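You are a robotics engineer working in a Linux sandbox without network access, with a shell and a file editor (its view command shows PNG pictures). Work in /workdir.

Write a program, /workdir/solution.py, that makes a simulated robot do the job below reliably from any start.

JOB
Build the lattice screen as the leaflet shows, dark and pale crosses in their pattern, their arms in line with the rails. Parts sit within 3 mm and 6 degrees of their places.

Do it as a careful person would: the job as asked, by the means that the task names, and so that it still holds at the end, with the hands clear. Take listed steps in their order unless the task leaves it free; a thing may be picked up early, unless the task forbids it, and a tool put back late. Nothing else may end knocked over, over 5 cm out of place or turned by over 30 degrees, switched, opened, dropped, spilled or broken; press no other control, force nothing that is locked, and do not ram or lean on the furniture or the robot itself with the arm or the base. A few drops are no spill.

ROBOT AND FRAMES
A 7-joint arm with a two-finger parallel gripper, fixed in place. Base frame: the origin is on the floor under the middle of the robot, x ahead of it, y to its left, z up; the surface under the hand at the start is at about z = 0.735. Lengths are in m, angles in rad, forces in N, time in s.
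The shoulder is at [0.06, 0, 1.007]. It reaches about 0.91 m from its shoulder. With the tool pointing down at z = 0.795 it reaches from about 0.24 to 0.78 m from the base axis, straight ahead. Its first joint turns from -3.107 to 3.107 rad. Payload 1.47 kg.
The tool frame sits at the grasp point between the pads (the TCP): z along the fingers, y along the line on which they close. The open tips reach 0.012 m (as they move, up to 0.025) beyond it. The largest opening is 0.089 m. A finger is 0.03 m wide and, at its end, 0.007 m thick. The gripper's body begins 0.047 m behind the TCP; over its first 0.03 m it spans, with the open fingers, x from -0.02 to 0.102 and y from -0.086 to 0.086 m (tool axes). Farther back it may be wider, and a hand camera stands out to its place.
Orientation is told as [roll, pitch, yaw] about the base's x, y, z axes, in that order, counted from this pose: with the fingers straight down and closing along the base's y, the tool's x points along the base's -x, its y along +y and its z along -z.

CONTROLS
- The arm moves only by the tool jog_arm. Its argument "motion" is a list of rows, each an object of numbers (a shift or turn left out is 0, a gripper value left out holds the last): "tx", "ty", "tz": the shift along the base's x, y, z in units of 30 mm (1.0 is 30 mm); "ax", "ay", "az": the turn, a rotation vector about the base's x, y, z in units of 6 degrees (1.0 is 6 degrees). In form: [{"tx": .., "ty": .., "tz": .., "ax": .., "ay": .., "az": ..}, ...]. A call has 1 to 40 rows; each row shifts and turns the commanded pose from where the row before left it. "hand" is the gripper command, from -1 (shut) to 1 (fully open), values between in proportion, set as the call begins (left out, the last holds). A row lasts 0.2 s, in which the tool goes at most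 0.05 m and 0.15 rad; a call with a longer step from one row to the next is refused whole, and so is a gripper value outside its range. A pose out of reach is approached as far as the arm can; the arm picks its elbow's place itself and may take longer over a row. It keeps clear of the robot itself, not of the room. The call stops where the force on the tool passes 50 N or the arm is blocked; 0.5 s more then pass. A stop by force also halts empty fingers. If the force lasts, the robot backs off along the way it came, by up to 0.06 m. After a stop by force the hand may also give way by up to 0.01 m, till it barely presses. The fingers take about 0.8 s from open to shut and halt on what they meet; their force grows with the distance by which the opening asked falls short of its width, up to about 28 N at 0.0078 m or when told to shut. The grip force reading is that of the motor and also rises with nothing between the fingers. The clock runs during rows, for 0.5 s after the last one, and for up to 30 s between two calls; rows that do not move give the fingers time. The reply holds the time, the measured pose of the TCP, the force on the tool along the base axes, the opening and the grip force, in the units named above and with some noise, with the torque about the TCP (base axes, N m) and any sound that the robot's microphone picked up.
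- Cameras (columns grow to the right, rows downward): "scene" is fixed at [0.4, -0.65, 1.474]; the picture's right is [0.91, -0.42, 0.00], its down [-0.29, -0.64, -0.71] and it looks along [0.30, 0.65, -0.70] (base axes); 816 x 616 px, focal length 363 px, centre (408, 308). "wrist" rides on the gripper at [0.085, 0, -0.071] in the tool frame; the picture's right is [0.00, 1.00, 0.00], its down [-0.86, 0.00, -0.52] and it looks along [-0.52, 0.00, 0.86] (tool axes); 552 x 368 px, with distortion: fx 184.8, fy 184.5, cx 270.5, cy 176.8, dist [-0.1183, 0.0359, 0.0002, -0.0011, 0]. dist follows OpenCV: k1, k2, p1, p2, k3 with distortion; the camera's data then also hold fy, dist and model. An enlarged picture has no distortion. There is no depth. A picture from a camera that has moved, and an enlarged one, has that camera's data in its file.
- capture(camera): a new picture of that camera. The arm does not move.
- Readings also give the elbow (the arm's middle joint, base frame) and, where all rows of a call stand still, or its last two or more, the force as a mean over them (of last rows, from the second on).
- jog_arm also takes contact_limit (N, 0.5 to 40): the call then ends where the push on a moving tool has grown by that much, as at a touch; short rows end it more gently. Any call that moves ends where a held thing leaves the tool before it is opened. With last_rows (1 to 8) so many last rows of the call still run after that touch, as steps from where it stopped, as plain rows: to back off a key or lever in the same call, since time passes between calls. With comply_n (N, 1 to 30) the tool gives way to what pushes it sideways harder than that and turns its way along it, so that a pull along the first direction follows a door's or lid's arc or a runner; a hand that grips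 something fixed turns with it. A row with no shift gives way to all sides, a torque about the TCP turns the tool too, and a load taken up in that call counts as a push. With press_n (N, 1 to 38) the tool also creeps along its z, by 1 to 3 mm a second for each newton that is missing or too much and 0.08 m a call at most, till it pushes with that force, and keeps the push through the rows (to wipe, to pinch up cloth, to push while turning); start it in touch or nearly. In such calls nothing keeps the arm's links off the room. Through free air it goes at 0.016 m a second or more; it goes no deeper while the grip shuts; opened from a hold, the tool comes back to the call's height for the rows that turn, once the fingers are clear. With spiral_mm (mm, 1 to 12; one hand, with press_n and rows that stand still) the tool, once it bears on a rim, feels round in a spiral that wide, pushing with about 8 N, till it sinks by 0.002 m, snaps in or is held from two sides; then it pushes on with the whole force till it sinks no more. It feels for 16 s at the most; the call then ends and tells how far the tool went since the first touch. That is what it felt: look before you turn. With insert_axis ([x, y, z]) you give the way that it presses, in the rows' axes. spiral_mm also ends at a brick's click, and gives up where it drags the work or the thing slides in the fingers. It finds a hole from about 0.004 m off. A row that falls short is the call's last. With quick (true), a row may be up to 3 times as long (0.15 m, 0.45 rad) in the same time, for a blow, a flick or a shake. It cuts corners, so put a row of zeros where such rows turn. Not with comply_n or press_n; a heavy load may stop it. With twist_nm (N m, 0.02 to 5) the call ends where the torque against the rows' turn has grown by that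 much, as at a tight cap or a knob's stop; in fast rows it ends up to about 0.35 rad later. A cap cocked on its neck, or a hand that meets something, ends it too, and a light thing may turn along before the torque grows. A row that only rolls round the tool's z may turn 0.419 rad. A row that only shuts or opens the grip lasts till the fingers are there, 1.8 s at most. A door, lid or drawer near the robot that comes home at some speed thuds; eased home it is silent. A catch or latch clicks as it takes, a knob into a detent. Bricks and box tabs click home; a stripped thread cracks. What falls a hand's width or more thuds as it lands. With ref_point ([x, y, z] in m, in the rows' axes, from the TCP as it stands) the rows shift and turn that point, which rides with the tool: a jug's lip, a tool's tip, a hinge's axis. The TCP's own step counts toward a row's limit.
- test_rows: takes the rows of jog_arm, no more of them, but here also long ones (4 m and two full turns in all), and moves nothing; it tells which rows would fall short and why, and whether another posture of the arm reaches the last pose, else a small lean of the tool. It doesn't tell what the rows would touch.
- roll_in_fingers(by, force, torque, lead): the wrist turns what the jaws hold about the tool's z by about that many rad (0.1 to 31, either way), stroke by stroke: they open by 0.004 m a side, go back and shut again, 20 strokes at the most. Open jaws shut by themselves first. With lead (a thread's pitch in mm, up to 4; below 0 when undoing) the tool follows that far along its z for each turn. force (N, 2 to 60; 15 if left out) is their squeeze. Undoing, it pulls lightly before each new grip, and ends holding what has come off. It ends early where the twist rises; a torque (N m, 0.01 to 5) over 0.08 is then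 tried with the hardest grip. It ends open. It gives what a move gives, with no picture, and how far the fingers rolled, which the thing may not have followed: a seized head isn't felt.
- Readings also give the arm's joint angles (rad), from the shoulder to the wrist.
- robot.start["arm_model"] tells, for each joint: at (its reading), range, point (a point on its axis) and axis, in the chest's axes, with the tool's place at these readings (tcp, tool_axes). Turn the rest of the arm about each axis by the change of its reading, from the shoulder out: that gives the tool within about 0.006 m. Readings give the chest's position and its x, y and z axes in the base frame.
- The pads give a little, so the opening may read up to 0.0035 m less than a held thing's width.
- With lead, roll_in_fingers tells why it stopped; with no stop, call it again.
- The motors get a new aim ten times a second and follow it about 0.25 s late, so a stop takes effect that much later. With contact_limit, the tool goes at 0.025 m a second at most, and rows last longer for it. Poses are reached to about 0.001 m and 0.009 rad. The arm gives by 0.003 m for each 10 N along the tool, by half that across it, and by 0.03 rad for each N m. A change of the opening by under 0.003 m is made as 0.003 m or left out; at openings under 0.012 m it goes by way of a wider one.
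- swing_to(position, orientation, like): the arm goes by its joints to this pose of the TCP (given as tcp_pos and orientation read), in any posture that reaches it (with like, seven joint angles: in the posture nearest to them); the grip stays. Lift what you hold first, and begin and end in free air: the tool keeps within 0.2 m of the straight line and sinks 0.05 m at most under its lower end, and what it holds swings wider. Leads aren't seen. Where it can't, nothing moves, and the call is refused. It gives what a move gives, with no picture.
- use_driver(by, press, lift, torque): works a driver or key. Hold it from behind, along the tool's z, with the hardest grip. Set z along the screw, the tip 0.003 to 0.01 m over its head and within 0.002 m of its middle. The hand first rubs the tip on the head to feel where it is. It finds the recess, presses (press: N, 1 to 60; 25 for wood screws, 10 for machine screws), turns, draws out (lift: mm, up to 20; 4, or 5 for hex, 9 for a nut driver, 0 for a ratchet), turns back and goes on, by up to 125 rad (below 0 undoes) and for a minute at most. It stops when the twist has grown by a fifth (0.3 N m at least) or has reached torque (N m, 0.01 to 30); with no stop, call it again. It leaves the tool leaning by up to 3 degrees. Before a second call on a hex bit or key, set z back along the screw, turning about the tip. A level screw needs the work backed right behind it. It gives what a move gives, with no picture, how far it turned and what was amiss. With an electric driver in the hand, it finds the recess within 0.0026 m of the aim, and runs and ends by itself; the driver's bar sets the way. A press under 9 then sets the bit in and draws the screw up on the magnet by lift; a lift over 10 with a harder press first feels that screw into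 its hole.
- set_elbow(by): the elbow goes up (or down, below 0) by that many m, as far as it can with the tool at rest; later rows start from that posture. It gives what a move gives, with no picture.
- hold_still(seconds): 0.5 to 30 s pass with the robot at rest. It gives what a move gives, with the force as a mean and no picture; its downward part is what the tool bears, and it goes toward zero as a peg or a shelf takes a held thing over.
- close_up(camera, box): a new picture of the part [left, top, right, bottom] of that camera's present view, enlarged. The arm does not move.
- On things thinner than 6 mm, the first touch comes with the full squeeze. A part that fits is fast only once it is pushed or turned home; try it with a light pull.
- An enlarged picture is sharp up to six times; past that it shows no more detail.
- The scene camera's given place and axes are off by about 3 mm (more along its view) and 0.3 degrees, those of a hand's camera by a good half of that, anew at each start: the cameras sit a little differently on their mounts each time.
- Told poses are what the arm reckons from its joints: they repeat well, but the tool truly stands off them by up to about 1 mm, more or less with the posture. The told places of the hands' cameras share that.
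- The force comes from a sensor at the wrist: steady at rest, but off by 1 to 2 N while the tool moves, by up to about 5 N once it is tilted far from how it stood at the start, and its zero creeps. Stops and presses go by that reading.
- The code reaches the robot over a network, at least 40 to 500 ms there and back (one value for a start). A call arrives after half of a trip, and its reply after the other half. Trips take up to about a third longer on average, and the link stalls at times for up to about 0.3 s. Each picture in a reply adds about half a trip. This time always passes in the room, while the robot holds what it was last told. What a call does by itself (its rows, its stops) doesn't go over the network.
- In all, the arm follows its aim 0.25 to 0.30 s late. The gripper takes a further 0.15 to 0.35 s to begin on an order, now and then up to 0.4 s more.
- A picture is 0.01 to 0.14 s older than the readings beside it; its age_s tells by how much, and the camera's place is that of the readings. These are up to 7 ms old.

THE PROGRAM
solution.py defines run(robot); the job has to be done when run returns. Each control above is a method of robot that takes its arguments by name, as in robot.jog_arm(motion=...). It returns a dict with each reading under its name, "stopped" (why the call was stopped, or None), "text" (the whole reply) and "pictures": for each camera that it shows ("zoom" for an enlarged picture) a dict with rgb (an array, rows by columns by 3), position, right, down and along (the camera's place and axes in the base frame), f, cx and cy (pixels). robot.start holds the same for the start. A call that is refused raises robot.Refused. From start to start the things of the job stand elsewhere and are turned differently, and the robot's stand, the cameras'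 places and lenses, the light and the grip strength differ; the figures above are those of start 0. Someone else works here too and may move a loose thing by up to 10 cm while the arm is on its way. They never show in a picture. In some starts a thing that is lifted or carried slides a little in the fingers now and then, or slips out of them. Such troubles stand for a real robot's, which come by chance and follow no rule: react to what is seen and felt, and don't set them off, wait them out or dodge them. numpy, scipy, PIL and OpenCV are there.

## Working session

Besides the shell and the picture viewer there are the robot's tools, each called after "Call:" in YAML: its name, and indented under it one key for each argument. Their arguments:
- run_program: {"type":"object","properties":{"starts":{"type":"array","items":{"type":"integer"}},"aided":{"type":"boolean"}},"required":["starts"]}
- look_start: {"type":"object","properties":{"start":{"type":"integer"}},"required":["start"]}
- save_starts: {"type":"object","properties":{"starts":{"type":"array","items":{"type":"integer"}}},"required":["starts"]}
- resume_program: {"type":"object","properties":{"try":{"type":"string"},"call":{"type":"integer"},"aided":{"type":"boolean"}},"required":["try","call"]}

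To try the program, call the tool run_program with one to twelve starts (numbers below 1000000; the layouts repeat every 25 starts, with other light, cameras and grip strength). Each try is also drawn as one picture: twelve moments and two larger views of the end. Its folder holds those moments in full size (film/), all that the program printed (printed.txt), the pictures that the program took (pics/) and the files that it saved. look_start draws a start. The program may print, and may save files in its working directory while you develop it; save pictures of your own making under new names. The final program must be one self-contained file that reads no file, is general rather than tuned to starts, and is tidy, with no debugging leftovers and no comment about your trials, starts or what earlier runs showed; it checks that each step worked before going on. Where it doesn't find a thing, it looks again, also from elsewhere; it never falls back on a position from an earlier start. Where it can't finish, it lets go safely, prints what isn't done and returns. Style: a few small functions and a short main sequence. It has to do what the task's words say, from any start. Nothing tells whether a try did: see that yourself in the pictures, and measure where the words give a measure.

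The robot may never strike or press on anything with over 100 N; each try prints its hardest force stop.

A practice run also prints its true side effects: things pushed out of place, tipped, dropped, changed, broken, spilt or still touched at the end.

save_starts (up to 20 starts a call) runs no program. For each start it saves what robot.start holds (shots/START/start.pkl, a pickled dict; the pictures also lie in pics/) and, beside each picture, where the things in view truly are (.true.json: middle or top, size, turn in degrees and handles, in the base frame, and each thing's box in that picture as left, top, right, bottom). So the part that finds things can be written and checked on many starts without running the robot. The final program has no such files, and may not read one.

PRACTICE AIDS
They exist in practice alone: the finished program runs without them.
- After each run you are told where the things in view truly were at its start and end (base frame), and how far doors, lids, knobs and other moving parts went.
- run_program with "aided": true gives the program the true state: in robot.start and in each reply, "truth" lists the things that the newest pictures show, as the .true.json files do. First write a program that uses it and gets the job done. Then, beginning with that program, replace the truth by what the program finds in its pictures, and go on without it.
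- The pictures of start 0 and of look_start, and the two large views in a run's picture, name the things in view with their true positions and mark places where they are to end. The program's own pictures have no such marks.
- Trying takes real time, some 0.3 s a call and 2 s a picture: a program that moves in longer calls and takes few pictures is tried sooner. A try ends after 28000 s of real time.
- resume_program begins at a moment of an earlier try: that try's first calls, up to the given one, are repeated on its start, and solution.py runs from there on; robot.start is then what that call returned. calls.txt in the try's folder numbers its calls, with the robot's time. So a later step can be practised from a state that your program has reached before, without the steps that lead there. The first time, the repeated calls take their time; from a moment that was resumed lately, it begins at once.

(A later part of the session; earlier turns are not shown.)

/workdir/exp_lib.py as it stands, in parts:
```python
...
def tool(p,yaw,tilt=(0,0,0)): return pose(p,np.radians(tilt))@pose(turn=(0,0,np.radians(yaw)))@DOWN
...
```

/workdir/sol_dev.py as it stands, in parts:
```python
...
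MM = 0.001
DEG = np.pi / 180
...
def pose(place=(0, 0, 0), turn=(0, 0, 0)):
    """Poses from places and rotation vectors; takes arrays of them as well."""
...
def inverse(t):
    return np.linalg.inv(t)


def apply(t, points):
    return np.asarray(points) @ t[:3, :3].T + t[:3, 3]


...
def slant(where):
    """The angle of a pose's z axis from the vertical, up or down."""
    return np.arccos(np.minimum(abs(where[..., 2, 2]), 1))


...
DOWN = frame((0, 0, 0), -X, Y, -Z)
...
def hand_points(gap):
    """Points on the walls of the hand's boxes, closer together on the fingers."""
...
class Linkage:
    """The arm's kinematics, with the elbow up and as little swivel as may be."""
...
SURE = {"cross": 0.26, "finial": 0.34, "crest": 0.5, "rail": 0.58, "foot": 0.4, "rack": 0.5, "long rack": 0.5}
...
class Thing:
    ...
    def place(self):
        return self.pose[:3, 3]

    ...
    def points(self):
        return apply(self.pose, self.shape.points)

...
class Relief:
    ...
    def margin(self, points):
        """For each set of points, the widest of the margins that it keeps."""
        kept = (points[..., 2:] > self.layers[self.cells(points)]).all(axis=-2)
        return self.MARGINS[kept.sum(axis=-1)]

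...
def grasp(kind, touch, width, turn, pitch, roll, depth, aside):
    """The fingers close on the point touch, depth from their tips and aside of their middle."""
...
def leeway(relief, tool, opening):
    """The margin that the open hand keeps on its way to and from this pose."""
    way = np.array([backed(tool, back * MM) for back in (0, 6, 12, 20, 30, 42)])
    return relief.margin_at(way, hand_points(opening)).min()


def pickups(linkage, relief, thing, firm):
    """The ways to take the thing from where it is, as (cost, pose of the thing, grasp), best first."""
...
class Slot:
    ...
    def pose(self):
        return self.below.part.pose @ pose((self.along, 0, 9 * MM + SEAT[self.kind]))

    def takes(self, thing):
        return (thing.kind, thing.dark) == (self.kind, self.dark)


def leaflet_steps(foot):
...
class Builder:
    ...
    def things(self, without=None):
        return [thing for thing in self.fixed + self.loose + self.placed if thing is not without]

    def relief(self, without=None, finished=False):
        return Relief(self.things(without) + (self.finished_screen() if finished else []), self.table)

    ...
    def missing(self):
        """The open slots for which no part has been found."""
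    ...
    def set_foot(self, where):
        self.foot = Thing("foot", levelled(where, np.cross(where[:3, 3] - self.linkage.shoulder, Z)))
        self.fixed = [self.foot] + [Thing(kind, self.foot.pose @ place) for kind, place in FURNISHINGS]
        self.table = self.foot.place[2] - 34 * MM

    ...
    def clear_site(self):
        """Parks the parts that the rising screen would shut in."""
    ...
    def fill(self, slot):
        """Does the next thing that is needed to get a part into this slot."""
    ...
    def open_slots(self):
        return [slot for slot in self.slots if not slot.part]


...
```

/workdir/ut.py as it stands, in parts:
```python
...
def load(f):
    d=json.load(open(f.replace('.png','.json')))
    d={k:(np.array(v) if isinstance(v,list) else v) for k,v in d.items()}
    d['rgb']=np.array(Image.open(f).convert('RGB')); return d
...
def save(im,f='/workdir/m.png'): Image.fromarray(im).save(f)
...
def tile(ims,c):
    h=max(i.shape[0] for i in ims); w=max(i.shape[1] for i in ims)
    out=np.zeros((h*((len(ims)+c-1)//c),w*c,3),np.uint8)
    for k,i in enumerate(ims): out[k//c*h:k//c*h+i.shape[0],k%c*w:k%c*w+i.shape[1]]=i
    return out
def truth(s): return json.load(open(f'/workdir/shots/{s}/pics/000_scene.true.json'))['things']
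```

View /workdir/runs/009_start0/film.png

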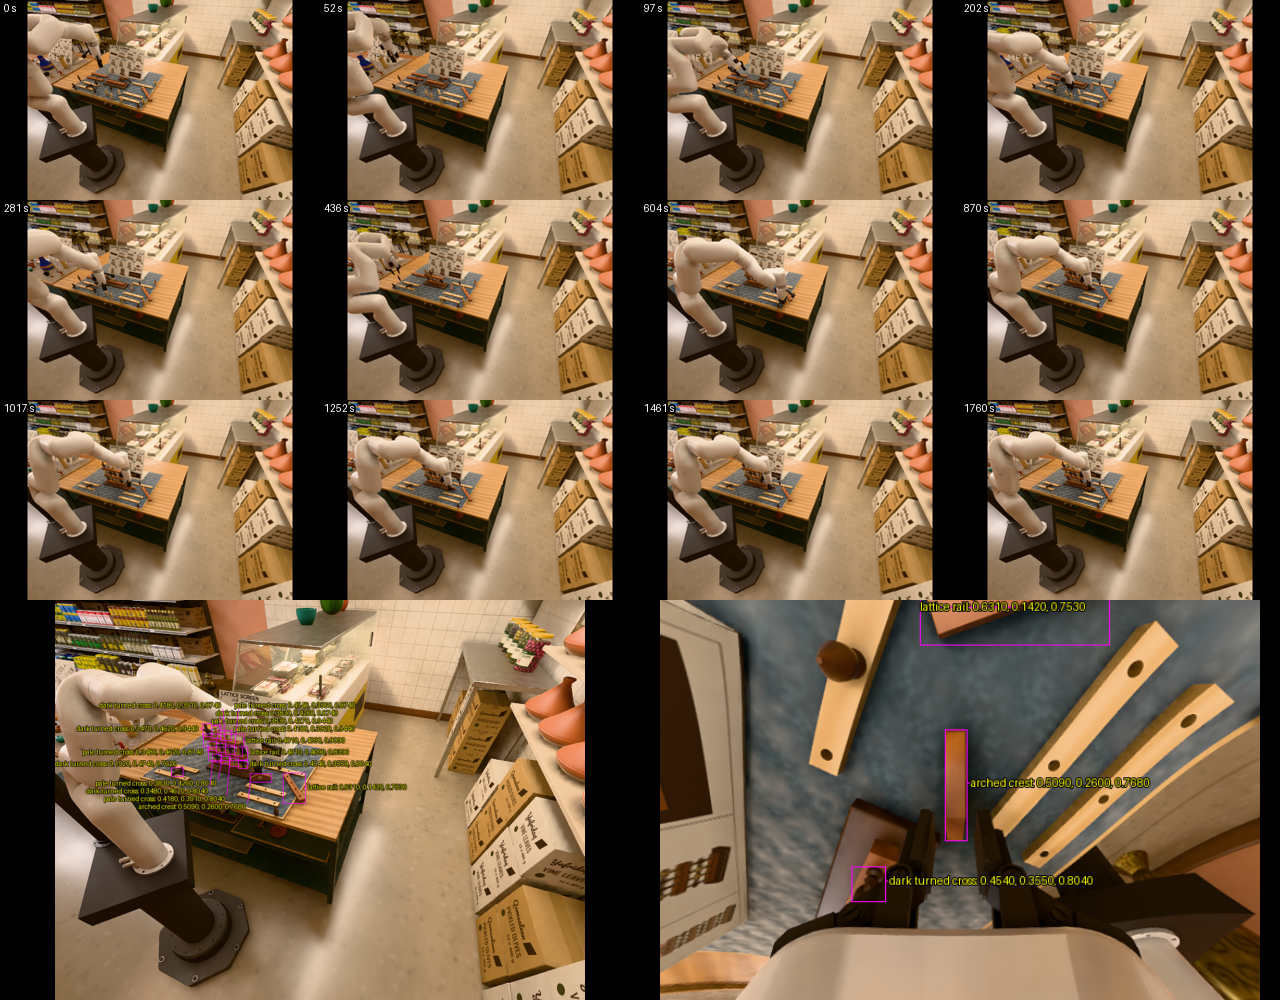

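```bash
cd /workdir/runs/009_start0; awk '/fit013/,/fit028/' log.txt | cut -c1-330; ls | head -5; python -c "
import cv2,numpy as np
ims=[cv2.imread(f'fit{i:03d}.jpg') for i in (14,15,22,23)]
cv2.imwrite('/workdir/m.png',np.vstack([np.hstack(ims[:2]),np.hstack(ims[2:])]))"
```

```text
59 fit013
59     211.9 [0.346, 0.4621, 0.8331] [-0.038, -0.009, 2.36] F [0.0, 0.2, 0.4] gap 0.0203 j -0.084 1.768 None
59     212.7 [0.346, 0.4622, 0.8333] [-0.039, -0.009, 2.361] F [-0.1, 0.3, 0.5] gap 0.0203 j -0.084 1.768 None
59 held cross 0.65 [0.  0.2 0.1] [-0.1  0.  -0. ] slid 0.35 [2.4 0.1 0.9] [ 0.   8.2 -0.1]
59 fit014
59 refine foot 0.92 [ 0.2  0.1 -0.1] [-0. -0.  0.] fit015
59     214.1 [0.346, 0.4622, 0.8333] [-0.039, -0.009, 2.361] F [0.0, 0.2, 0.4] gap 0.0203 j -0.084 1.768 None
59     215.2 [0.3461, 0.4626, 0.8277] [-0.039, -0.009, 2.361] F [-0.2, -0.5, 0.1] gap 0.0203 j -0.082 1.766 None
59     216.9 [0.3466, 0.4625, 0.8253] [-0.039, -0.007, 2.361] F [0.0, -0.4, 0.0] gap 0.0203 j -0.082 1.766 clock: 216.9 tcp_pos: [0.3466, 0.4625, 0.8253] orientation: [-0.039, -0.007, 2.361] force: [0.0, -0.4, 0.0] torque: [0.01, -0.02, -0.02] finger_gap: 0.0203 grip_force: 28.5 joint angles: [1.093, 0.4, -0.082, 1.96, 0.045, 0.
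59     218.4 [0.3465, 0.4625, 0.8253] [-0.039, -0.007, 2.361] F [-0.5, -0.6, 0.8] gap 0.0203 j -0.082 1.766 clock: 218.4 tcp_pos: [0.3465, 0.4625, 0.8253] orientation: [-0.039, -0.007, 2.361] force: [-0.5, -0.6, 0.8] torque: [0.0, -0.02, -0.01] finger_gap: 0.0203 grip_force: 28.0 joint angles: [1.093, 0.4, -0.082, 1.958, 0.045, 
59 lowered, high by 7.0
59     219.7 [0.3465, 0.4627, 0.8339] [-0.039, -0.009, 2.361] F [-0.2, -0.3, 0.0] gap 0.0203 j -0.082 1.768 None
60 held cross 0.64 [ 0.2 -0.2 -0.2] [0.2 0.4 0. ] slid 0.65 [ 0.3 -0.2 -0.3] [0.2 0.3 0. ]
60 fit016
60 refine foot 0.96 [ 0.1  0.  -0.1] [-0. -0.  0.] fit017
60     221.0 [0.3463, 0.4617, 0.8336] [-0.03, -0.005, 2.361] F [0.0, -0.1, 0.1] gap 0.0203 j -0.082 1.77 None
60     222.1 [0.3463, 0.4617, 0.8291] [-0.03, -0.005, 2.361] F [-0.1, -0.1, 0.2] gap 0.0203 j -0.082 1.768 None
60     225.1 [0.3467, 0.4616, 0.8182] [-0.03, -0.005, 2.361] F [0.1, -0.3, 1.1] gap 0.0203 j -0.079 1.766 clock: 225.1 tcp_pos: [0.3467, 0.4616, 0.8182] orientation: [-0.03, -0.005, 2.361] force: [0.1, -0.3, 1.1] torque: [0.02, 0.04, 0.0] finger_gap: 0.0203 grip_force: 28.2 joint angles: [1.091, 0.415, -0.079, 1.957, 0.044, 0.74
60 lowered, high by 0.2
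60     226.4 [0.3467, 0.4616, 0.8181] [-0.03, -0.005, 2.361] F [0.1, -0.3, 0.8] gap 0.0336 j -0.08 1.766 None
60     228.3 [0.346, 0.4599, 0.8635] [-0.03, -0.005, 2.361] F [-0.3, 0.0, -0.1] gap 0.0336 j -0.082 1.773 None
60 refine cross 0.79 [-0.4  0.3  0.4] [-0.1 -0.1 -0. ] fit018
60 MISFIT dark cross 0.6 0.2 [0.3474 0.4616 0.8037]
60 PICK cross False [0.4049 0.2342 0.7777] firm True cost -0.03 0.020300000000000002 0.034 slant 0
60     229.7 [0.346, 0.46, 0.8632] [-0.03, -0.005, 2.361] F [0.0, 0.0, -0.1] gap 0.0336 j -0.082 1.773 None
60     236.9 [0.4051, 0.234, 0.8481] [0.009, 0.002, -1.496] F [0.1, -0.1, 0.0] gap 0.0336 j -0.096 -1.045 None
60     237.8 [0.4051, 0.2341, 0.8485] [0.009, 0.002, -1.496] F [0.0, 0.0, -0.1] gap 0.0336 j -0.098 -1.045 None
60 refine cross 0.69 [0.3 0.2 0.1] [-0.1  0.3  0.2] fit019
60     239.1 [0.406, 0.2347, 0.8283] [0.005, -0.005, -1.496] F [-0.5, -0.5, 0.3] gap 0.0336 j -0.093 -1.042 None
60     241.6 [0.406, 0.2342, 0.7935] [0.005, -0.005, -1.496] F [-0.2, -0.5, 0.3] gap 0.0336 j -0.086 -1.052 None
60 refine cross 0.63 [-0.3 -0.  -0. ] [ 0.3 -0.  -0.5] fit020
60     243.1 [0.4059, 0.2344, 0.7937] [-0.002, -0.002, -1.505] F [0.4, -0.4, 0.5] gap 0.0336 j -0.086 -1.058 None
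60     244.6 [0.4058, 0.2342, 0.7937] [0.004, 0.007, -1.505] F [0.0, -0.3, 0.1] gap 0.0203 j -0.084 -1.065 None
60     246.1 [0.4055, 0.2346, 0.8157] [0.004, 0.007, -1.505] F [0.3, -0.3, -0.1] gap 0.0203 j -0.082 -1.056 None
60 held cross 0.72 [-0.2 -0.1  0.1] [ 1.3 -0.  -0.3] slid 0.71 [-0.2 -0.1  0.1] [ 1.3  0.1 -0.3]
60 fit021
61     249.6 [0.3833, 0.4267, 0.8345] [0.031, 0.005, -0.796] F [0.2, 0.0, 0.2] gap 0.0203 j 0.059 -1.403 None
61     250.5 [0.3834, 0.4265, 0.8344] [0.03, 0.003, -0.796] F [0.1, 0.0, 0.0] gap 0.0203 j 0.058 -1.403 None
61 held cross 0.62 [0.3 0.1 0.1] [-0.2  0.2 -0.1] slid 0.62 [0.4 0.2 0. ] [-0.2  0.2 -0.1]
61 fit022
61 refine foot 0.67 [-0.2  0.  -0.1] [-0. -0.  0.] fit023
61     251.8 [0.3837, 0.4264, 0.8343] [0.025, -0.007, -0.796] F [0.0, 0.0, -0.1] gap 0.0203 j 0.054 -1.391 None
61     253.1 [0.3833, 0.4263, 0.8295] [0.025, -0.007, -0.796] F [0.2, 0.0, 0.3] gap 0.0203 j 0.054 -1.389 None
61     254.8 [0.3832, 0.4262, 0.8264] [0.025, -0.007, -0.796] F [-0.4, -0.5, -0.1] gap 0.0203 j 0.056 -1.389 clock: 254.8 tcp_pos: [0.3832, 0.4262, 0.8264] orientation: [0.025, -0.007, -0.796] force: [-0.4, -0.5, -0.1] torque: [0.04, -0.02, -0.01] finger_gap: 0.0203 grip_force: 27.7 joint angles: [0.873, 0.379, 0.056, 1.983, -0.
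61     256.4 [0.3829, 0.426, 0.826] [0.025, -0.007, -0.796] F [-0.4, -0.7, 0.3] gap 0.0203 j 0.058 -1.388 clock: 256.4 tcp_pos: [0.3829, 0.426, 0.826] orientation: [0.025, -0.007, -0.796] force: [-0.4, -0.7, 0.3] torque: [0.05, 0.0, -0.02] finger_gap: 0.0203 grip_force: 27.8 joint angles: [0.871, 0.379, 0.058, 1.983, -0.045, 0.7
61 lowered, high by 6.7
61     257.7 [0.3833, 0.4264, 0.8356] [0.026, -0.007, -0.796] F [0.4, 0.1, 0.0] gap 0.0203 j 0.059 -1.389 None
61 held cross 0.59 [-0.3 -0.3 -0. ] [-0.  -0.  -0.1] slid 0.59 [-0.4 -0.3  0. ] [-0.  -0.  -0.1]
61 fit024
61 refine foot 0.74 [-0.  -0.2  0.1] [-0. -0.  0.] fit025
61     259.0 [0.3833, 0.4263, 0.8353] [0.023, 0.002, -0.796] F [0.0, -0.1, 0.3] gap 0.0203 j 0.063 -1.4 None
61     260.2 [0.3831, 0.4262, 0.8303] [0.021, 0.002, -0.796] F [-0.1, -0.1, -0.1] gap 0.0203 j 0.063 -1.398 None
61     262.1 [0.3832, 0.4261, 0.826] [0.021, 0.002, -0.796] F [0.0, -0.2, 0.5] gap 0.0203 j 0.065 -1.398 clock: 262.1 tcp_pos: [0.3832, 0.4261, 0.826] orientation: [0.021, 0.002, -0.796] force: [0.0, -0.2, 0.5] torque: [-0.02, 0.05, -0.01] finger_gap: 0.0203 grip_force: 28.0 joint angles: [0.862, 0.38, 0.065, 1.981, -0.037, 0.76
61     263.6 [0.3831, 0.4261, 0.8259] [0.021, 0.002, -0.796] F [-0.4, -0.4, 0.5] gap 0.0203 j 0.065 -1.396 clock: 263.6 tcp_pos: [0.3831, 0.4261, 0.8259] orientation: [0.021, 0.002, -0.796] force: [-0.4, -0.4, 0.5] torque: [0.01, 0.0, -0.01] finger_gap: 0.0203 grip_force: 28.0 joint angles: [0.86, 0.38, 0.065, 1.981, -0.038, 0.7
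61 lowered, high by 6.5
61     264.9 [0.383, 0.4259, 0.8356] [0.023, 0.002, -0.796] F [0.0, -0.2, 0.2] gap 0.0203 j 0.068 -1.398 None
61 held cross 0.58 [0.1 0.2 0.4] [0.1 0.1 0.2] slid 0.3 [ 4.4  0.2 -5. ] [ 0.3  1.1 -0.6]
61 fit026
61 refine foot 0.7 [0. 0. 0.] [-0. -0. -0.] fit027
61     266.2 [0.3831, 0.426, 0.8362] [0.023, 0.002, -0.796] F [0.3, 0.0, 0.1] gap 0.0203 j 0.068 -1.398 None
61     267.3 [0.3829, 0.4252, 0.8311] [0.023, 0.002, -0.796] F [0.1, -0.1, 0.4] gap 0.0203 j 0.068 -1.396 None
61     270.5 [0.383, 0.4258, 0.8195] [0.023, 0.002, -0.796] F [-0.2, -0.4, 0.5] gap 0.0203 j 0.07 -1.395 clock: 270.5 tcp_pos: [0.383, 0.4258, 0.8195] orientation: [0.023, 0.002, -0.796] force: [-0.2, -0.4, 0.5] torque: [0.06, -0.04, -0.03] finger_gap: 0.0203 grip_force: 27.8 joint angles: [0.857, 0.391, 0.07, 1.986, -0.042, 0.7
61 lowered, high by -0.3
61     271.9 [0.3829, 0.4258, 0.8195] [0.024, -0.007, -0.796] F [0.1, -0.1, 0.4] gap 0.0336 j 0.066 -1.384 None
61     273.9 [0.3821, 0.4246, 0.8646] [0.026, -0.007, -0.796] F [0.0, -0.1, 0.1] gap 0.0336 j 0.079 -1.389 None
61 refine cross 0.66 [0.3 0.2 0.2] [0.  0.  0.1] fit028
calls.txt
film
film.png
fit001.jpg
fit002.jpg
```

View /workdir/m.png

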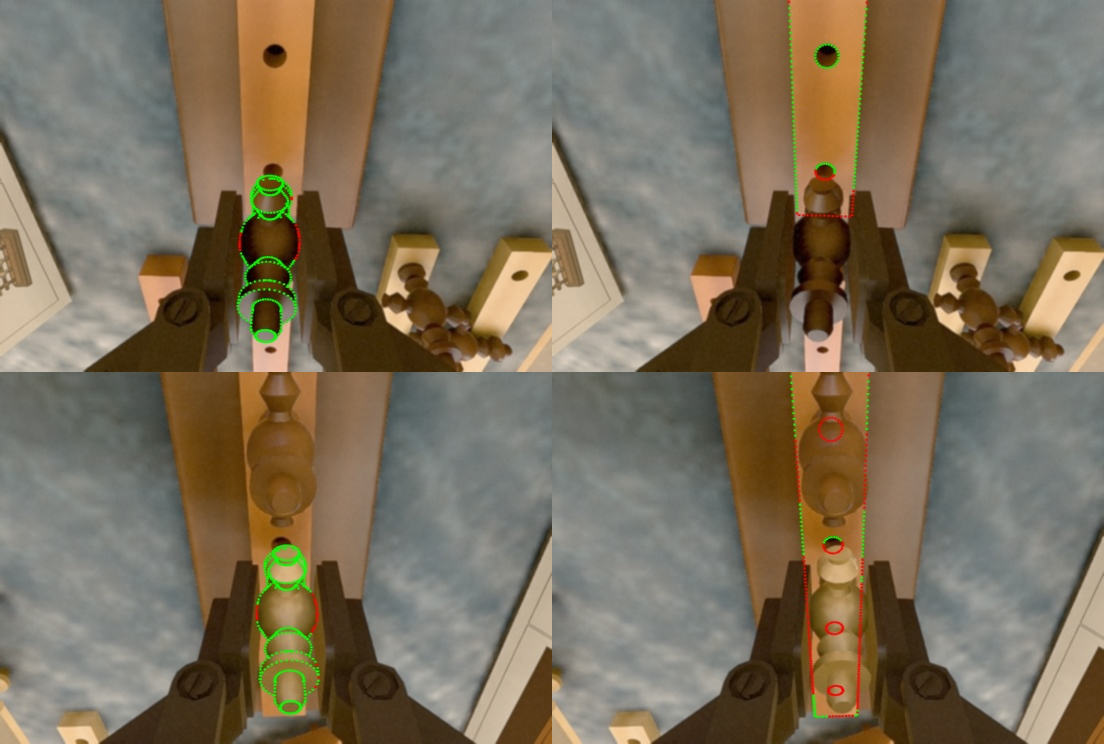

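```bash
cd /workdir/runs/009_start0; grep -m2 'clock: 216.9' log.txt | cut -c300-900; sed -n 1,3p calls.txt | cut -c1-300; ls pics | wc -l; du -sh .; df -h /workdir | tail -1
```

```text
3, 0.4, -0.082, 1.96, 0.045, 0.745, 1.766] elbow: [0.1379, 0.1418, 1.2571] joints allow a turn about the tool's z of: [1.745, -5.411] chest position: [-0.0001, 0.0001, 1.007] chest axes: [[1.0, 0.0, 0.0], [0.0, 1.0, 0.0], [0.0, 0.0, 1.0]] stopped in row 5: the force on the tool changed by as much as was asked; the commanded pose now lies on the row's line, as far along as the tool got
1 0.8 s jog_arm
2 4.5 s jog_arm
3 5.4 s jog_arm
700
113M	.
/dev/vda        252G  1.8G   80G   3% /
```

```bash
cd /workdir; cat ut.py; sed -n 1,60p t_find.py; rm -rf runs/009_start0/fit[1-9]*.jpg; ls runs/009_start0/pics | head -4
```

```text
import json,numpy as np,cv2,glob
from PIL import Image
def load(f):
    d=json.load(open(f.replace('.png','.json')))
    d={k:(np.array(v) if isinstance(v,list) else v) for k,v in d.items()}
    d['rgb']=np.array(Image.open(f).convert('RGB')); return d
def proj(c,P):
    v=np.asarray(P)-c['position']; z=v@c['along']; x=v@c['right']/z; y=v@c['down']/z
    if 'dist' in c:
        k=c['dist']; q=x*x+y*y; r=1+k[0]*q+k[1]*q*q
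        x,y=x*r+2*k[2]*x*y+k[3]*(q+2*x*x), y*r+k[2]*(q+2*y*y)+2*k[3]*x*y
    return np.stack([c['cx']+c['f']*x,c['cy']+c.get('fy',c['f'])*y],-1)
def rect(c,O,ex,ey,w,h,res,grid=None):
    xs=np.arange(-w/2,w/2,res); ys=np.arange(h/2,-h/2,-res)
    P=np.array(O)+xs[None,:,None]*np.array(ex)+ys[:,None,None]*np.array(ey)
    uv=proj(c,P).astype(np.float32)
    im=cv2.remap(c['rgb'],uv[...,0],uv[...,1],cv2.INTER_CUBIC)
    if grid:
        o=im.copy()
        for k in range(-200,200):
            x=int(round((k*grid+w/2)/res)); y=int(round((h/2-k*grid)/res))
            col=(0,255,0) if k%5==0 else (255,255,255)
            cv2.line(o,(x,0),(x,9999),col,1); cv2.line(o,(0,y),(9999,y),col,1)
            if k%5==0:
                cv2.putText(im,f'{k*grid*1000:.0f}',(x+2,12),0,0.45,(0,0,255),1); cv2.putText(im,f'{k*grid*1000:.0f}',(2,y-2),0,0.45,(0,0,255),1)
        im=cv2.addWeighted(im,0.8,o,0.2,0)
    return im
def save(im,f='/workdir/m.png'): Image.fromarray(im).save(f)
def ray(c,u,v): 
    return c['along']+c['right']*(u-c['cx'])/c['f']+c['down']*(v-c['cy'])/c['f']
def at(c,u,v,z):
    d=ray(c,u,v); return c['position']+d*(z-c['position'][2])/d[2]
U=np.array([1,-1,0])/2**.5; V=np.array([1,1,0])/2**.5
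B={0:(0,.571),1:(0,.671),2:(0,.521),3:(-.1,.621),4:(-.05,.621),5:(0,.521),6:(.05,.671),7:(-.05,.621),8:(-.15,.571),9:(0,.621),10:(0,.571),11:(-.1,.571)}
def W(s,u,v,z): return U*(B[s][0]+u)+V*(B[s][1]+v)+np.array([0,0,z])
def overlay(S,view,items,half=None,mag=1,centre=None):
    im=np.clip(255*(view.rgb/255)**0.7,0,255).astype(np.uint8)
    o=np.zeros(2)
    if half:
        c=view.project(items[0][1][:3,3] if centre is None else centre); h=half*view.scale(items[0][1][:3,3]); 
        mag=mag/(2*h); o=c-h
        im=cv2.warpAffine(im,np.array([[mag,0,-o[0]*mag],[0,mag,-o[1]*mag]]),(int(round(2*h*mag)),)*2,flags=cv2.INTER_CUBIC)
    else: im=cv2.warpAffine(im,np.array([[mag,0,0],[0,mag,0.]]),(int(im.shape[1]*mag),int(im.shape[0]*mag)),flags=cv2.INTER_CUBIC)
    for shape,T in items:
        e=shape.outline((S.inverse(T)@view.camera)[:3,3])
        for p in (view.project(S.apply(T,e[:,:3]))-o)*mag:
            if abs(p).max()<5000: cv2.circle(im,tuple(np.round(p*16).astype(int)),10,(0,255,0),-1,cv2.LINE_AA,4)
    return im
def tile(ims,c):
    h=max(i.shape[0] for i in ims); w=max(i.shape[1] for i in ims)
    out=np.zeros((h*((len(ims)+c-1)//c),w*c,3),np.uint8)
    for k,i in enumerate(ims): out[k//c*h:k//c*h+i.shape[0],k%c*w:k%c*w+i.shape[1]]=i
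    return out
def truth(s): return json.load(open(f'/workdir/shots/{s}/pics/000_scene.true.json'))['things']
import sol_dev as S, ut, glob, numpy as np, sys, time, pickle
from sol_dev import *
for s in eval(sys.argv[1]):
    fs=sorted(glob.glob(f'runs/005_start{s}/pics/*_zoom.png'))[:29]
    V=[View.taken(ut.load(f),0.0887) for f in fs]; View.mount=np.eye(4)
    b=ut.W(s,0,0,0); tr=ut.truth(s); t=time.time()
    F=pose(ut.W(s,-0.005,0.001,0.769),(0,0,-45*DEG)); vs=best_views(V,'foot',F,12)
    F,=calibrate([(SHAPES['foot'],F,vs)])
    def wanted(p):
        u,v=(p-b)@ut.U,(p-b)@ut.V
        return -0.24<v<0.3 and not(abs(u)<0.2 and v>0.16)
    found=search(V,[RESTS[i] for i in (0,1,2,3,4,6,8,9)],wanted,{'cross':50,'finial':25,'crest':12,'rail':25,'rack':15,'long rack':6})
    kept=[Thing('foot',F)]
    for f in found:
        if not any(f.overlaps(k) for k in kept): kept.append(f)
    print('start',s,round(time.time()-t),'s')
    for kind in SHAPES:
        o=[]
        for k in [k for k in kept if k.kind==kind and kind!='foot'][:{'cross':15,'finial':4,'crest':3,'rail':5,'rack':5}.get(kind,2)]:
            d=[np.linalg.norm(k.place-T['centre']) for T in tr if T['name'].endswith(kind)]
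            o.append(f"{k.support:.2f}"+(f"({min(d)*1000:.0f})" if d and min(d)<0.02 else f"[{(k.place-b)@ut.U:.2f},{(k.place-b)@ut.V:.2f},{k.place[2]:.3f},{np.degrees(np.arccos(k.pose[2,2])):.0f}]" if kind in('cross','finial','crest','rail') else ''))
        if o: print(' ',kind,*o)
    print('  missed',[(T['name'],T['centre'],T['tilt']) for T in tr if not any(np.linalg.norm(k.place-T['centre'])<0.01 for k in kept)],flush=True)
    pickle.dump(([(k.kind,k.pose,k.support) for k in kept],View.mount),open(f'found{s}.pkl','wb'))
000_scene.json
000_scene.png
000_wrist.json
000_wrist.png
```

```bash
cd /workdir; cat > sim.py <<'EOF'
"""Offline planning harness: kinematic stand-in for the robot, perfect vision."""
import sys, pickle, time, os, numpy as np, cv2
import sol_dev as S
from sol_dev import *
import ut
def layout(s):
    if os.path.exists(f'lay{s}.pkl'): return pickle.load(open(f'lay{s}.pkl','rb'))
    L,_=pickle.load(open(f'found{s}.pkl','rb')); tr=ut.truth(s); out=[]; n={}
    for kind,T,sup in L:
        if kind.endswith('rack') or (kind!='foot' and sup<SURE[kind]): continue
        dark=False
        if kind=='cross':
            t=min(tr,key=lambda t:np.linalg.norm(T[:3,3]-t['centre'])); dark=t['name'].startswith('dark')
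        out.append((kind,T,dark))
    return out
class FakeArm(Arm):
    def __init__(self,start):
        self.linkage=Linkage(start); self.tool=self.aim=pose(start['tcp_pos'])@DOWN; self.gap=0.089; self.reply={'stopped':None,'force':[0,0,0]}; self.rows=0
    def follow(self,poses,**o):
        self.tool=self.aim=np.array(poses[-1]); self.rows+=len(poses); return True
    def raise_elbow(self): pass
    def grip(self,gap): self.gap=gap or self.width
    def picture_of(self,p): return None
class Fake(Builder):
    def __init__(self,s):
        start=pickle.load(open(f'shots/{s%25}/start.pkl','rb'))
        Arm0=S.Arm; S.Arm=lambda robot:FakeArm(start); Builder.__init__(self,None); S.Arm=Arm0
        L=layout(s); self.set_foot(L[0][1]); self.slots=leaflet_steps(self.foot); self.story=[]
        for k,T,d in L[1:]:
            t=Thing(k,T,1,d)
            if any(sl.takes(t) for sl in self.missing()): self.loose.append(t)
    def survey(self): pass
    def refine(self,*a,**k): return True
    def look_at_held(self,*a,**k): self.held.pose=self.arm.tool@self.in_hand
    def lower(self,goal,*a): self.arm.follow([goal@inverse(self.in_hand)]); return 0
    def pick(self,thing,where,way):
        self.arm.width=way.width; m=leeway(self.relief(without=thing),where@way.tool,way.opening)
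        self.story.append(f"{thing.kind[:3]}{'' if way.firm else '*'}{slant(where@way.tool)/DEG:.0f}/{m*1000:.0f}")
        Builder.pick(self,thing,where,way)
    def let_go(self,where):
        m=leeway(self.relief(),self.arm.tool,self.grasp.opening)
        self.story[-1]+=f">{'S' if abs(apply(inverse(self.foot.pose),where[:3,3])[:2]).max()<0.08 and where[2,3]>0.79 else 'P'}{slant(self.arm.tool)/DEG:.0f}/{m*1000:.0f}"
        Builder.let_go(self,where)
def top(b,tools=(),px=1100,centre=None,span=1.1):
    im=np.full((px*3//5,px,3),235,np.uint8); I=inverse(b.foot.pose); c=np.array([0,0.05]) if centre is None else apply(I,centre)[:2]
    items=[(t.points,{'mat':(200,210,220),'leaflet':(250,250,250),'rack':(220,200,140),'long rack':(220,200,140),'foot':(150,110,80),'rail':(190,120,70),'crest':(200,60,60),'finial':(60,140,60),'cross':(70,40,20) if t.dark else (240,170,60)}[t.kind]) for t in b.things()]
    items+=[(apply(T,hand_points(g)),(0,0,255)) for T,g in tools]
    for P,col in sorted(items,key=lambda it:it[0][:,2].mean()):
        q=(apply(I,P)[:,:2]-c)*(1,-1)*px/span+(px/2,px*0.3)
        for x,y in np.unique(q.astype(int),axis=0): cv2.circle(im,(int(x),int(y)),0 if col==(0,0,255) else max(1,int(0.0015*px/span)),col,-1)
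    return im
if __name__=='__main__':
    for s in eval(sys.argv[1]):
        t=time.time(); b=Fake(s); msg=''
        try:
            b.clear_site()
            for _ in range(34):
                if not b.open_slots(): break
                b.fill(b.open_slots()[0])
        except Mishap as m: msg=m
        print(s,f'{time.time()-t:.0f}s','open',len(b.open_slots()),msg,'|',*[x for x in b.story if not(x.startswith('cro0/') and '>S0' in x and not x.startswith(('cro0/2>','cro0/4>')))],flush=True)
EOF
cat > t1.py <<'EOF'
from sim import *
ims=[top(Fake(s),px=640) for s in (0,1,2,3,4,5,7,9,10,11)]
for im,s in zip(ims,(0,1,2,3,4,5,7,9,10,11)): cv2.putText(im,str(s),(5,20),0,0.7,(0,0,0),2)
ut.save(ut.tile([im[30:370] for im in ims],2))
for s in (0,1,2,3,4,5,7,9,10,11):
    b=Fake(s); print(s,len(b.loose),[(t.kind,round(t.place[2],4),round(slant(t.pose)/DEG)) for t in b.loose if slant(t.pose)>6*DEG])
EOF
python t1.py
```

```text
0 18 [('cross', np.float64(0.7608), 86)]
1 18 [('finial', np.float64(0.769), 17)]
2 18 [('cross', np.float64(0.7398), 90), ('cross', np.float64(0.7569), 68), ('cross', np.float64(0.7401), 89)]
3 18 [('cross', np.float64(0.7627), 69)]
4 18 []
5 18 [('cross', np.float64(0.7458), 90), ('cross', np.float64(0.7456), 89), ('cross', np.float64(0.7545), 90)]
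7 18 [('cross', np.float64(0.7643), 71)]
9 17 []
10 18 [('finial', np.float64(0.7495), 89)]
11 18 []
```

View /workdir/m.png

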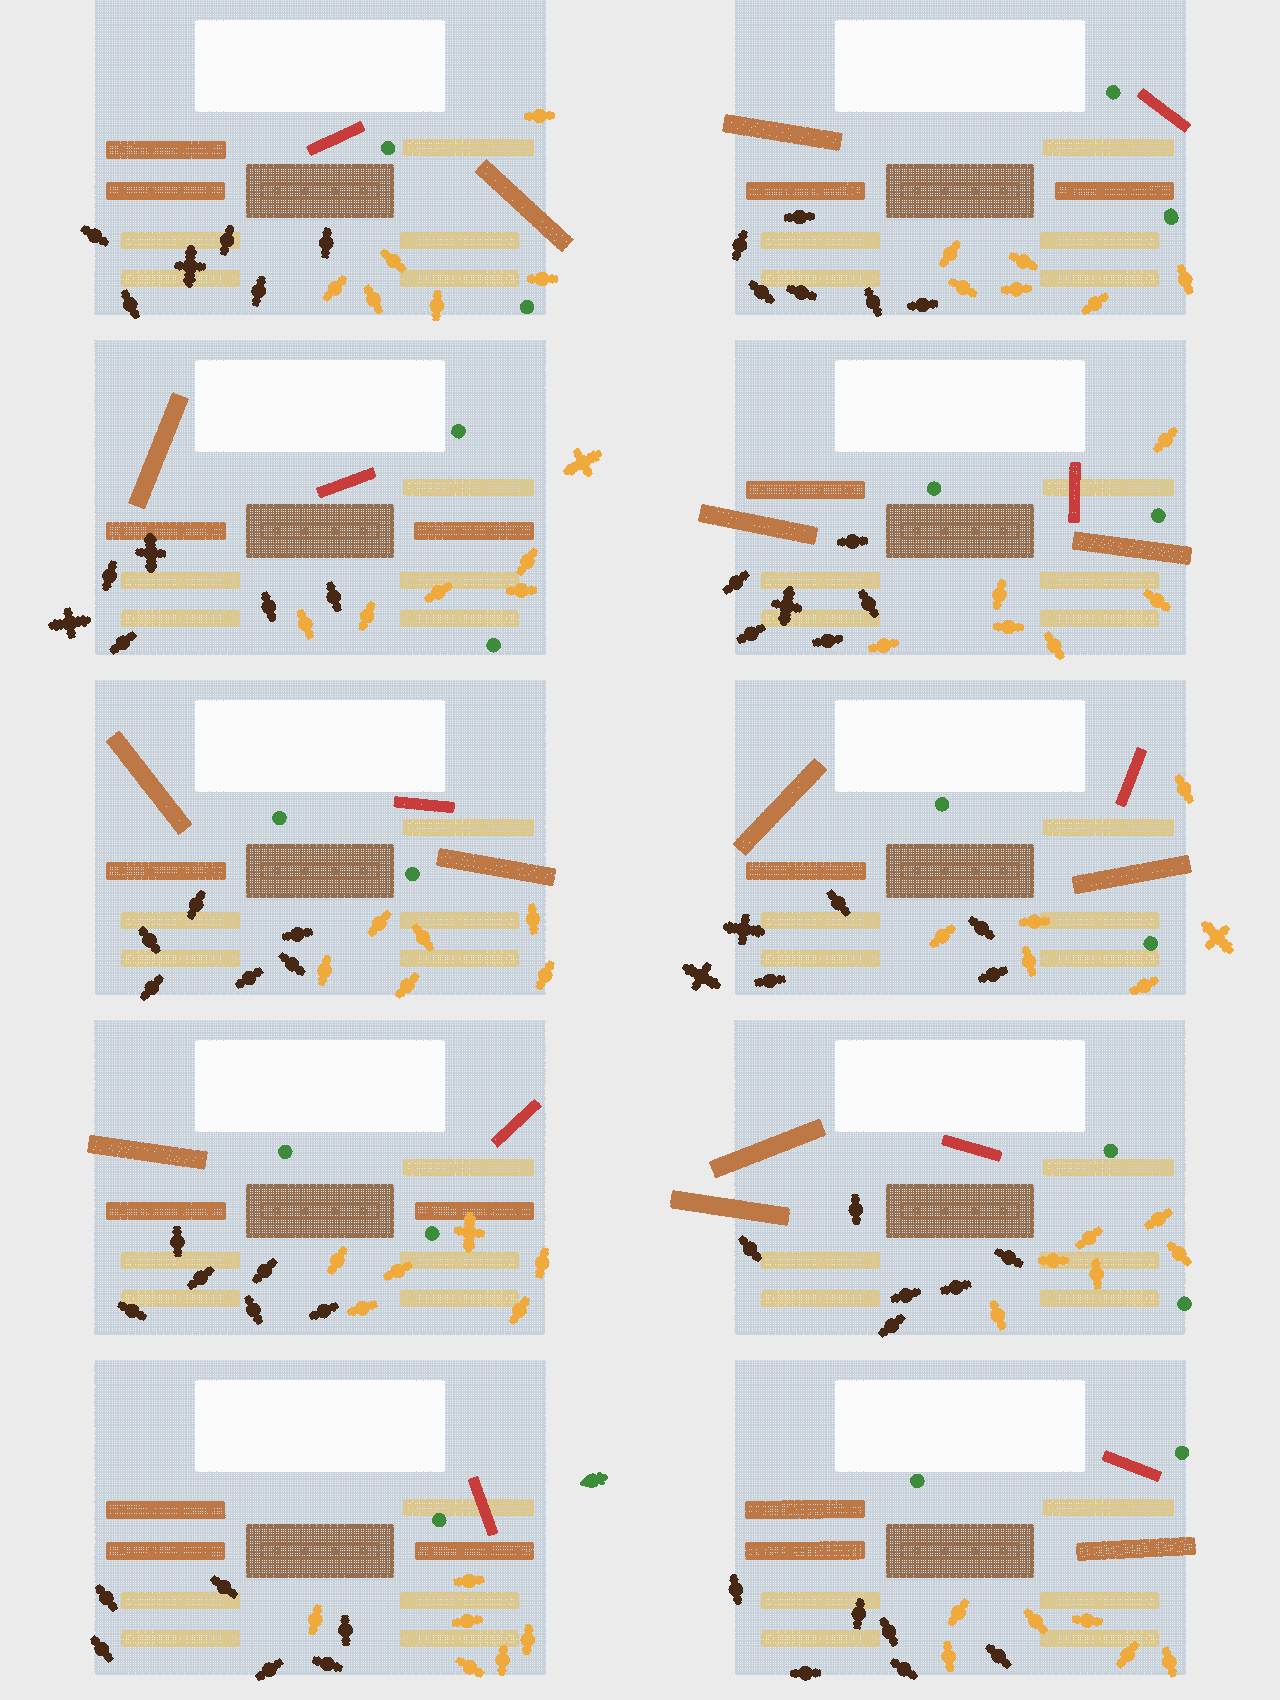

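```bash
cd /workdir; cat > t1.py <<'EOF'
from sim import *
for s in (0,2,3,5,7,10):
    b=Fake(s)
    for t in b.loose:
        if slant(t.pose)>20*DEG:
            r=b.relief(without=t); t0=time.time(); P=pickups(b.linkage,r,t,False)
            print(s,t.kind,t.place.round(4),'x.z',t.pose[2,0].round(2),'z.z',t.pose[2,2].round(2),'low',t.points[:,2].min().round(4),'table',round(b.table,4),len(P),[(round(c,1),round(slant(w@g.tool)/DEG),round(slant(g.tool)/DEG)) for c,w,g in P[:6]],round(time.time()-t0,1),r.margin(t.points+14*MM*Z))
EOF
(OMP_NUM_THREADS=1 python t1.py > a.txt &) ; OMP_NUM_THREADS=1 python sim.py 0,1,2,3,4,5,7,9,10,11; cat a.txt
```

```text
0 25s open 0  | fin0/8>P0/14 cre0/14>P0/14 rai1/4>S0/8 rai1/4>S0/8 cro15/14>S15/14 cro*34/2>P60/22 rai0/4>S0/8 cre0/14>S0/4 fin0/14>S0/8 fin0/14>S0/8
1 27s open 0  | cro1/8>S0/22 cro15/2>S15/14 rai1/4>S0/8 cro1/22>S0/22 cro1/14>S0/14 cro1/22>S0/14 rai1/4>S0/8 cro1/14>S0/14 rai*18/8>P17/8 rai0/4>S0/8 cre*30/14>P30/14 cre0/14>S0/4 fin34/8>S30/4 fin17/14>S0/8
2 15s open 9 there is no free way | cre0/14>P0/8 cro2/14>S0/14 rai1/4>S0/8 cro1/14>S0/14 rai1/4
3 37s open 0  | fin0/8>P0/14 cro0/22>P0/22 cre0/8>P0/8 cro1/22>S0/14 rai1/4>S0/8 cro15/14>S15/14 rai*9/8>P8/8 rai0/4>S0/8 cro15/22>S15/14 cro*54/8>P15/22 rai*1/8>P0/8 rai0/4>S0/8 cre0/8>S0/8 fin0/14>S0/8 fin0/14>S0/8
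4 28s open 0  | fin0/14>P0/14 fin0/14>P0/14 cre1/4>P0/8 cro15/8>S15/14 rai1/4>S0/8 cro0/4>S0/22 cro1/14>S0/14 rai0/4>S0/8 rai*15/8>P15/8 rai0/4>S0/8 cre0/8>S0/8 fin0/14>S0/8 fin0/14>S0/8
5 76s open 5  | fin1/4>P0/14 rai1/4>S0/8 rai1/4>S0/8 cro*59/4>P30/22 cro1/22>S0/14 cro*60/4>P30/14 fin0/14>P0/14 fin0/14>P0/14 fin0/14>P0/14 fin0/14>P0/14 fin0/14>P0/14 fin0/14>P0/14 fin0/14>P0/14 fin0/14>P0/14 fin0/14>P0/14 fin0/14>P0/14 fin0/14>P0/14 fin0/14>P0/14 fin0/14>P0/14 fin0/14>P0/14 fin0/14>P0/14 fin0/14>P0/14 fin0/14>P0/14 fin0/14>P0/14 fin0/14>P0/14
7 96s open 6  | fin1/14>P0/14 cro1/14>S0/14 rai1/4>S0/8 cro1/22>S0/22 rai*15/8>P15/8 rai0/4>S0/8 fin2/4>P0/14 fin0/14>P0/14 fin0/14>P0/14 fin0/14>P0/14 fin0/14>P0/14 fin0/14>P0/14 fin0/14>P0/14 fin0/14>P0/14 fin0/14>P0/14 fin0/14>P0/14 fin0/14>P0/14 fin0/14>P0/14 fin0/14>P0/14 fin0/14>P0/14 fin0/14>P0/14 fin0/14>P0/14 fin0/14>P0/14 fin0/14>P0/14 fin0/14>P0/14 fin0/14>P0/14 fin0/14>P0/14
9 20s open 4 no rail is to be seen | cro0/22>P0/22 cre0/4>P0/14 cro0/4>S0/14 rai*16/4>P15/4 rai0/4>S0/8 cro0/2>S0/14 rai*5/8>P0/8 rai0/4>S0/8 cro1/14>S0/14
10 19s open 0  | fin0/8>P0/14 cro0/4>S0/14 rai1/4>S0/8 cro3/14>S0/22 rai1/4>S0/8 cro0/4>S0/14 cro1/14>S0/14 rai1/4>S0/8 cre0/8>S0/8 fin0/14>S0/8 fin*44/4>P45/4 fin0/14>S0/8
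11 28s open 0  | fin0/4>P0/14 cro1/4>S0/22 cro1/22>S0/14 cro1/14>S0/14 cro2/14>S0/14 rai*1/8>P0/8 rai0/4>S0/8 cro2/22>S0/14 cro1/22>S0/14 rai*1/8>P0/8 rai0/4>S0/8 cro1/22>S0/22 cro1/14>S0/14 rai*0/8>P0/8 rai0/4>S0/8 cre0/14>S0/8 fin0/14>S0/8 fin14/14>S15/8
0 cross [0.1514 0.4745 0.7608] x.z 0.09 z.z -0.07 low 0.7508 table 0.7335 0 [] 0.2 0.008
2 cross [-0.0502  0.5646  0.7398] x.z 0.03 z.z 0.0 low 0.7297 table 0.7297 2 [(np.float64(4.7), 30, 60), (np.float64(5.9), 30, 60)] 0.1 0.014
2 cross [0.1335 0.5511 0.7569] x.z -0.23 z.z 0.37 low 0.74 table 0.7297 6 [(np.float64(4.0), 23, 45), (np.float64(4.6), 7, 75), (np.float64(4.7), 7, 75), (np.float64(5.4), 23, 45), (np.float64(5.5), 7, 75), (np.float64(5.7), 7, 75)] 0.1 0.004
2 cross [0.768  0.1356 0.7401] x.z 0.24 z.z 0.01 low 0.7299 table 0.7297 0 [] 0.1 0.014
3 cross [0.0628 0.6337 0.7627] x.z 0.06 z.z -0.36 low 0.7459 table 0.7356 28 [(np.float64(3.5), 24, 45), (np.float64(3.5), 24, 45), (np.float64(3.7), 24, 45), (np.float64(3.7), 24, 45), (np.float64(3.9), 9, 60), (np.float64(3.9), 9, 60)] 0.1 0.004
5 cross [ 0.5973 -0.021   0.7458] x.z 0.23 z.z -0.0 low 0.7357 table 0.7355 3 [(np.float64(5.1), 60, 30), (np.float64(5.1), 45, 45), (np.float64(5.1), 45, 45)] 0.1 0.014
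5 cross [-0.0773  0.5583  0.7456] x.z -0.28 z.z 0.01 low 0.7352 table 0.7355 0 [] 0.1 0.014
5 cross [0.0315 0.5639 0.7545] x.z -0.06 z.z -0.01 low 0.7444 table 0.7355 8 [(np.float64(4.7), 15, 75), (np.float64(4.8), 18, 75), (np.float64(4.9), 15, 75), (np.float64(4.9), 15, 75), (np.float64(5.0), 18, 75), (np.float64(6.0), 15, 75)] 0.1 0.004
7 cross [0.5571 0.2718 0.7643] x.z -0.25 z.z 0.33 low 0.7482 table 0.7363 2 [(np.float64(4.7), 4, 75), (np.float64(5.1), 4, 75)] 0.1 0.008
10 finial [0.8202 0.1617 0.7495] x.z -0.04 z.z 0.02 low 0.7397 table 0.7387 6 [(np.float64(4.5), 44, 45), (np.float64(4.7), 29, 60), (np.float64(4.7), 29, 60), (np.float64(4.9), 44, 45), (np.float64(5.1), 29, 60), (np.float64(5.1), 29, 60)] 0.2 0.014
```

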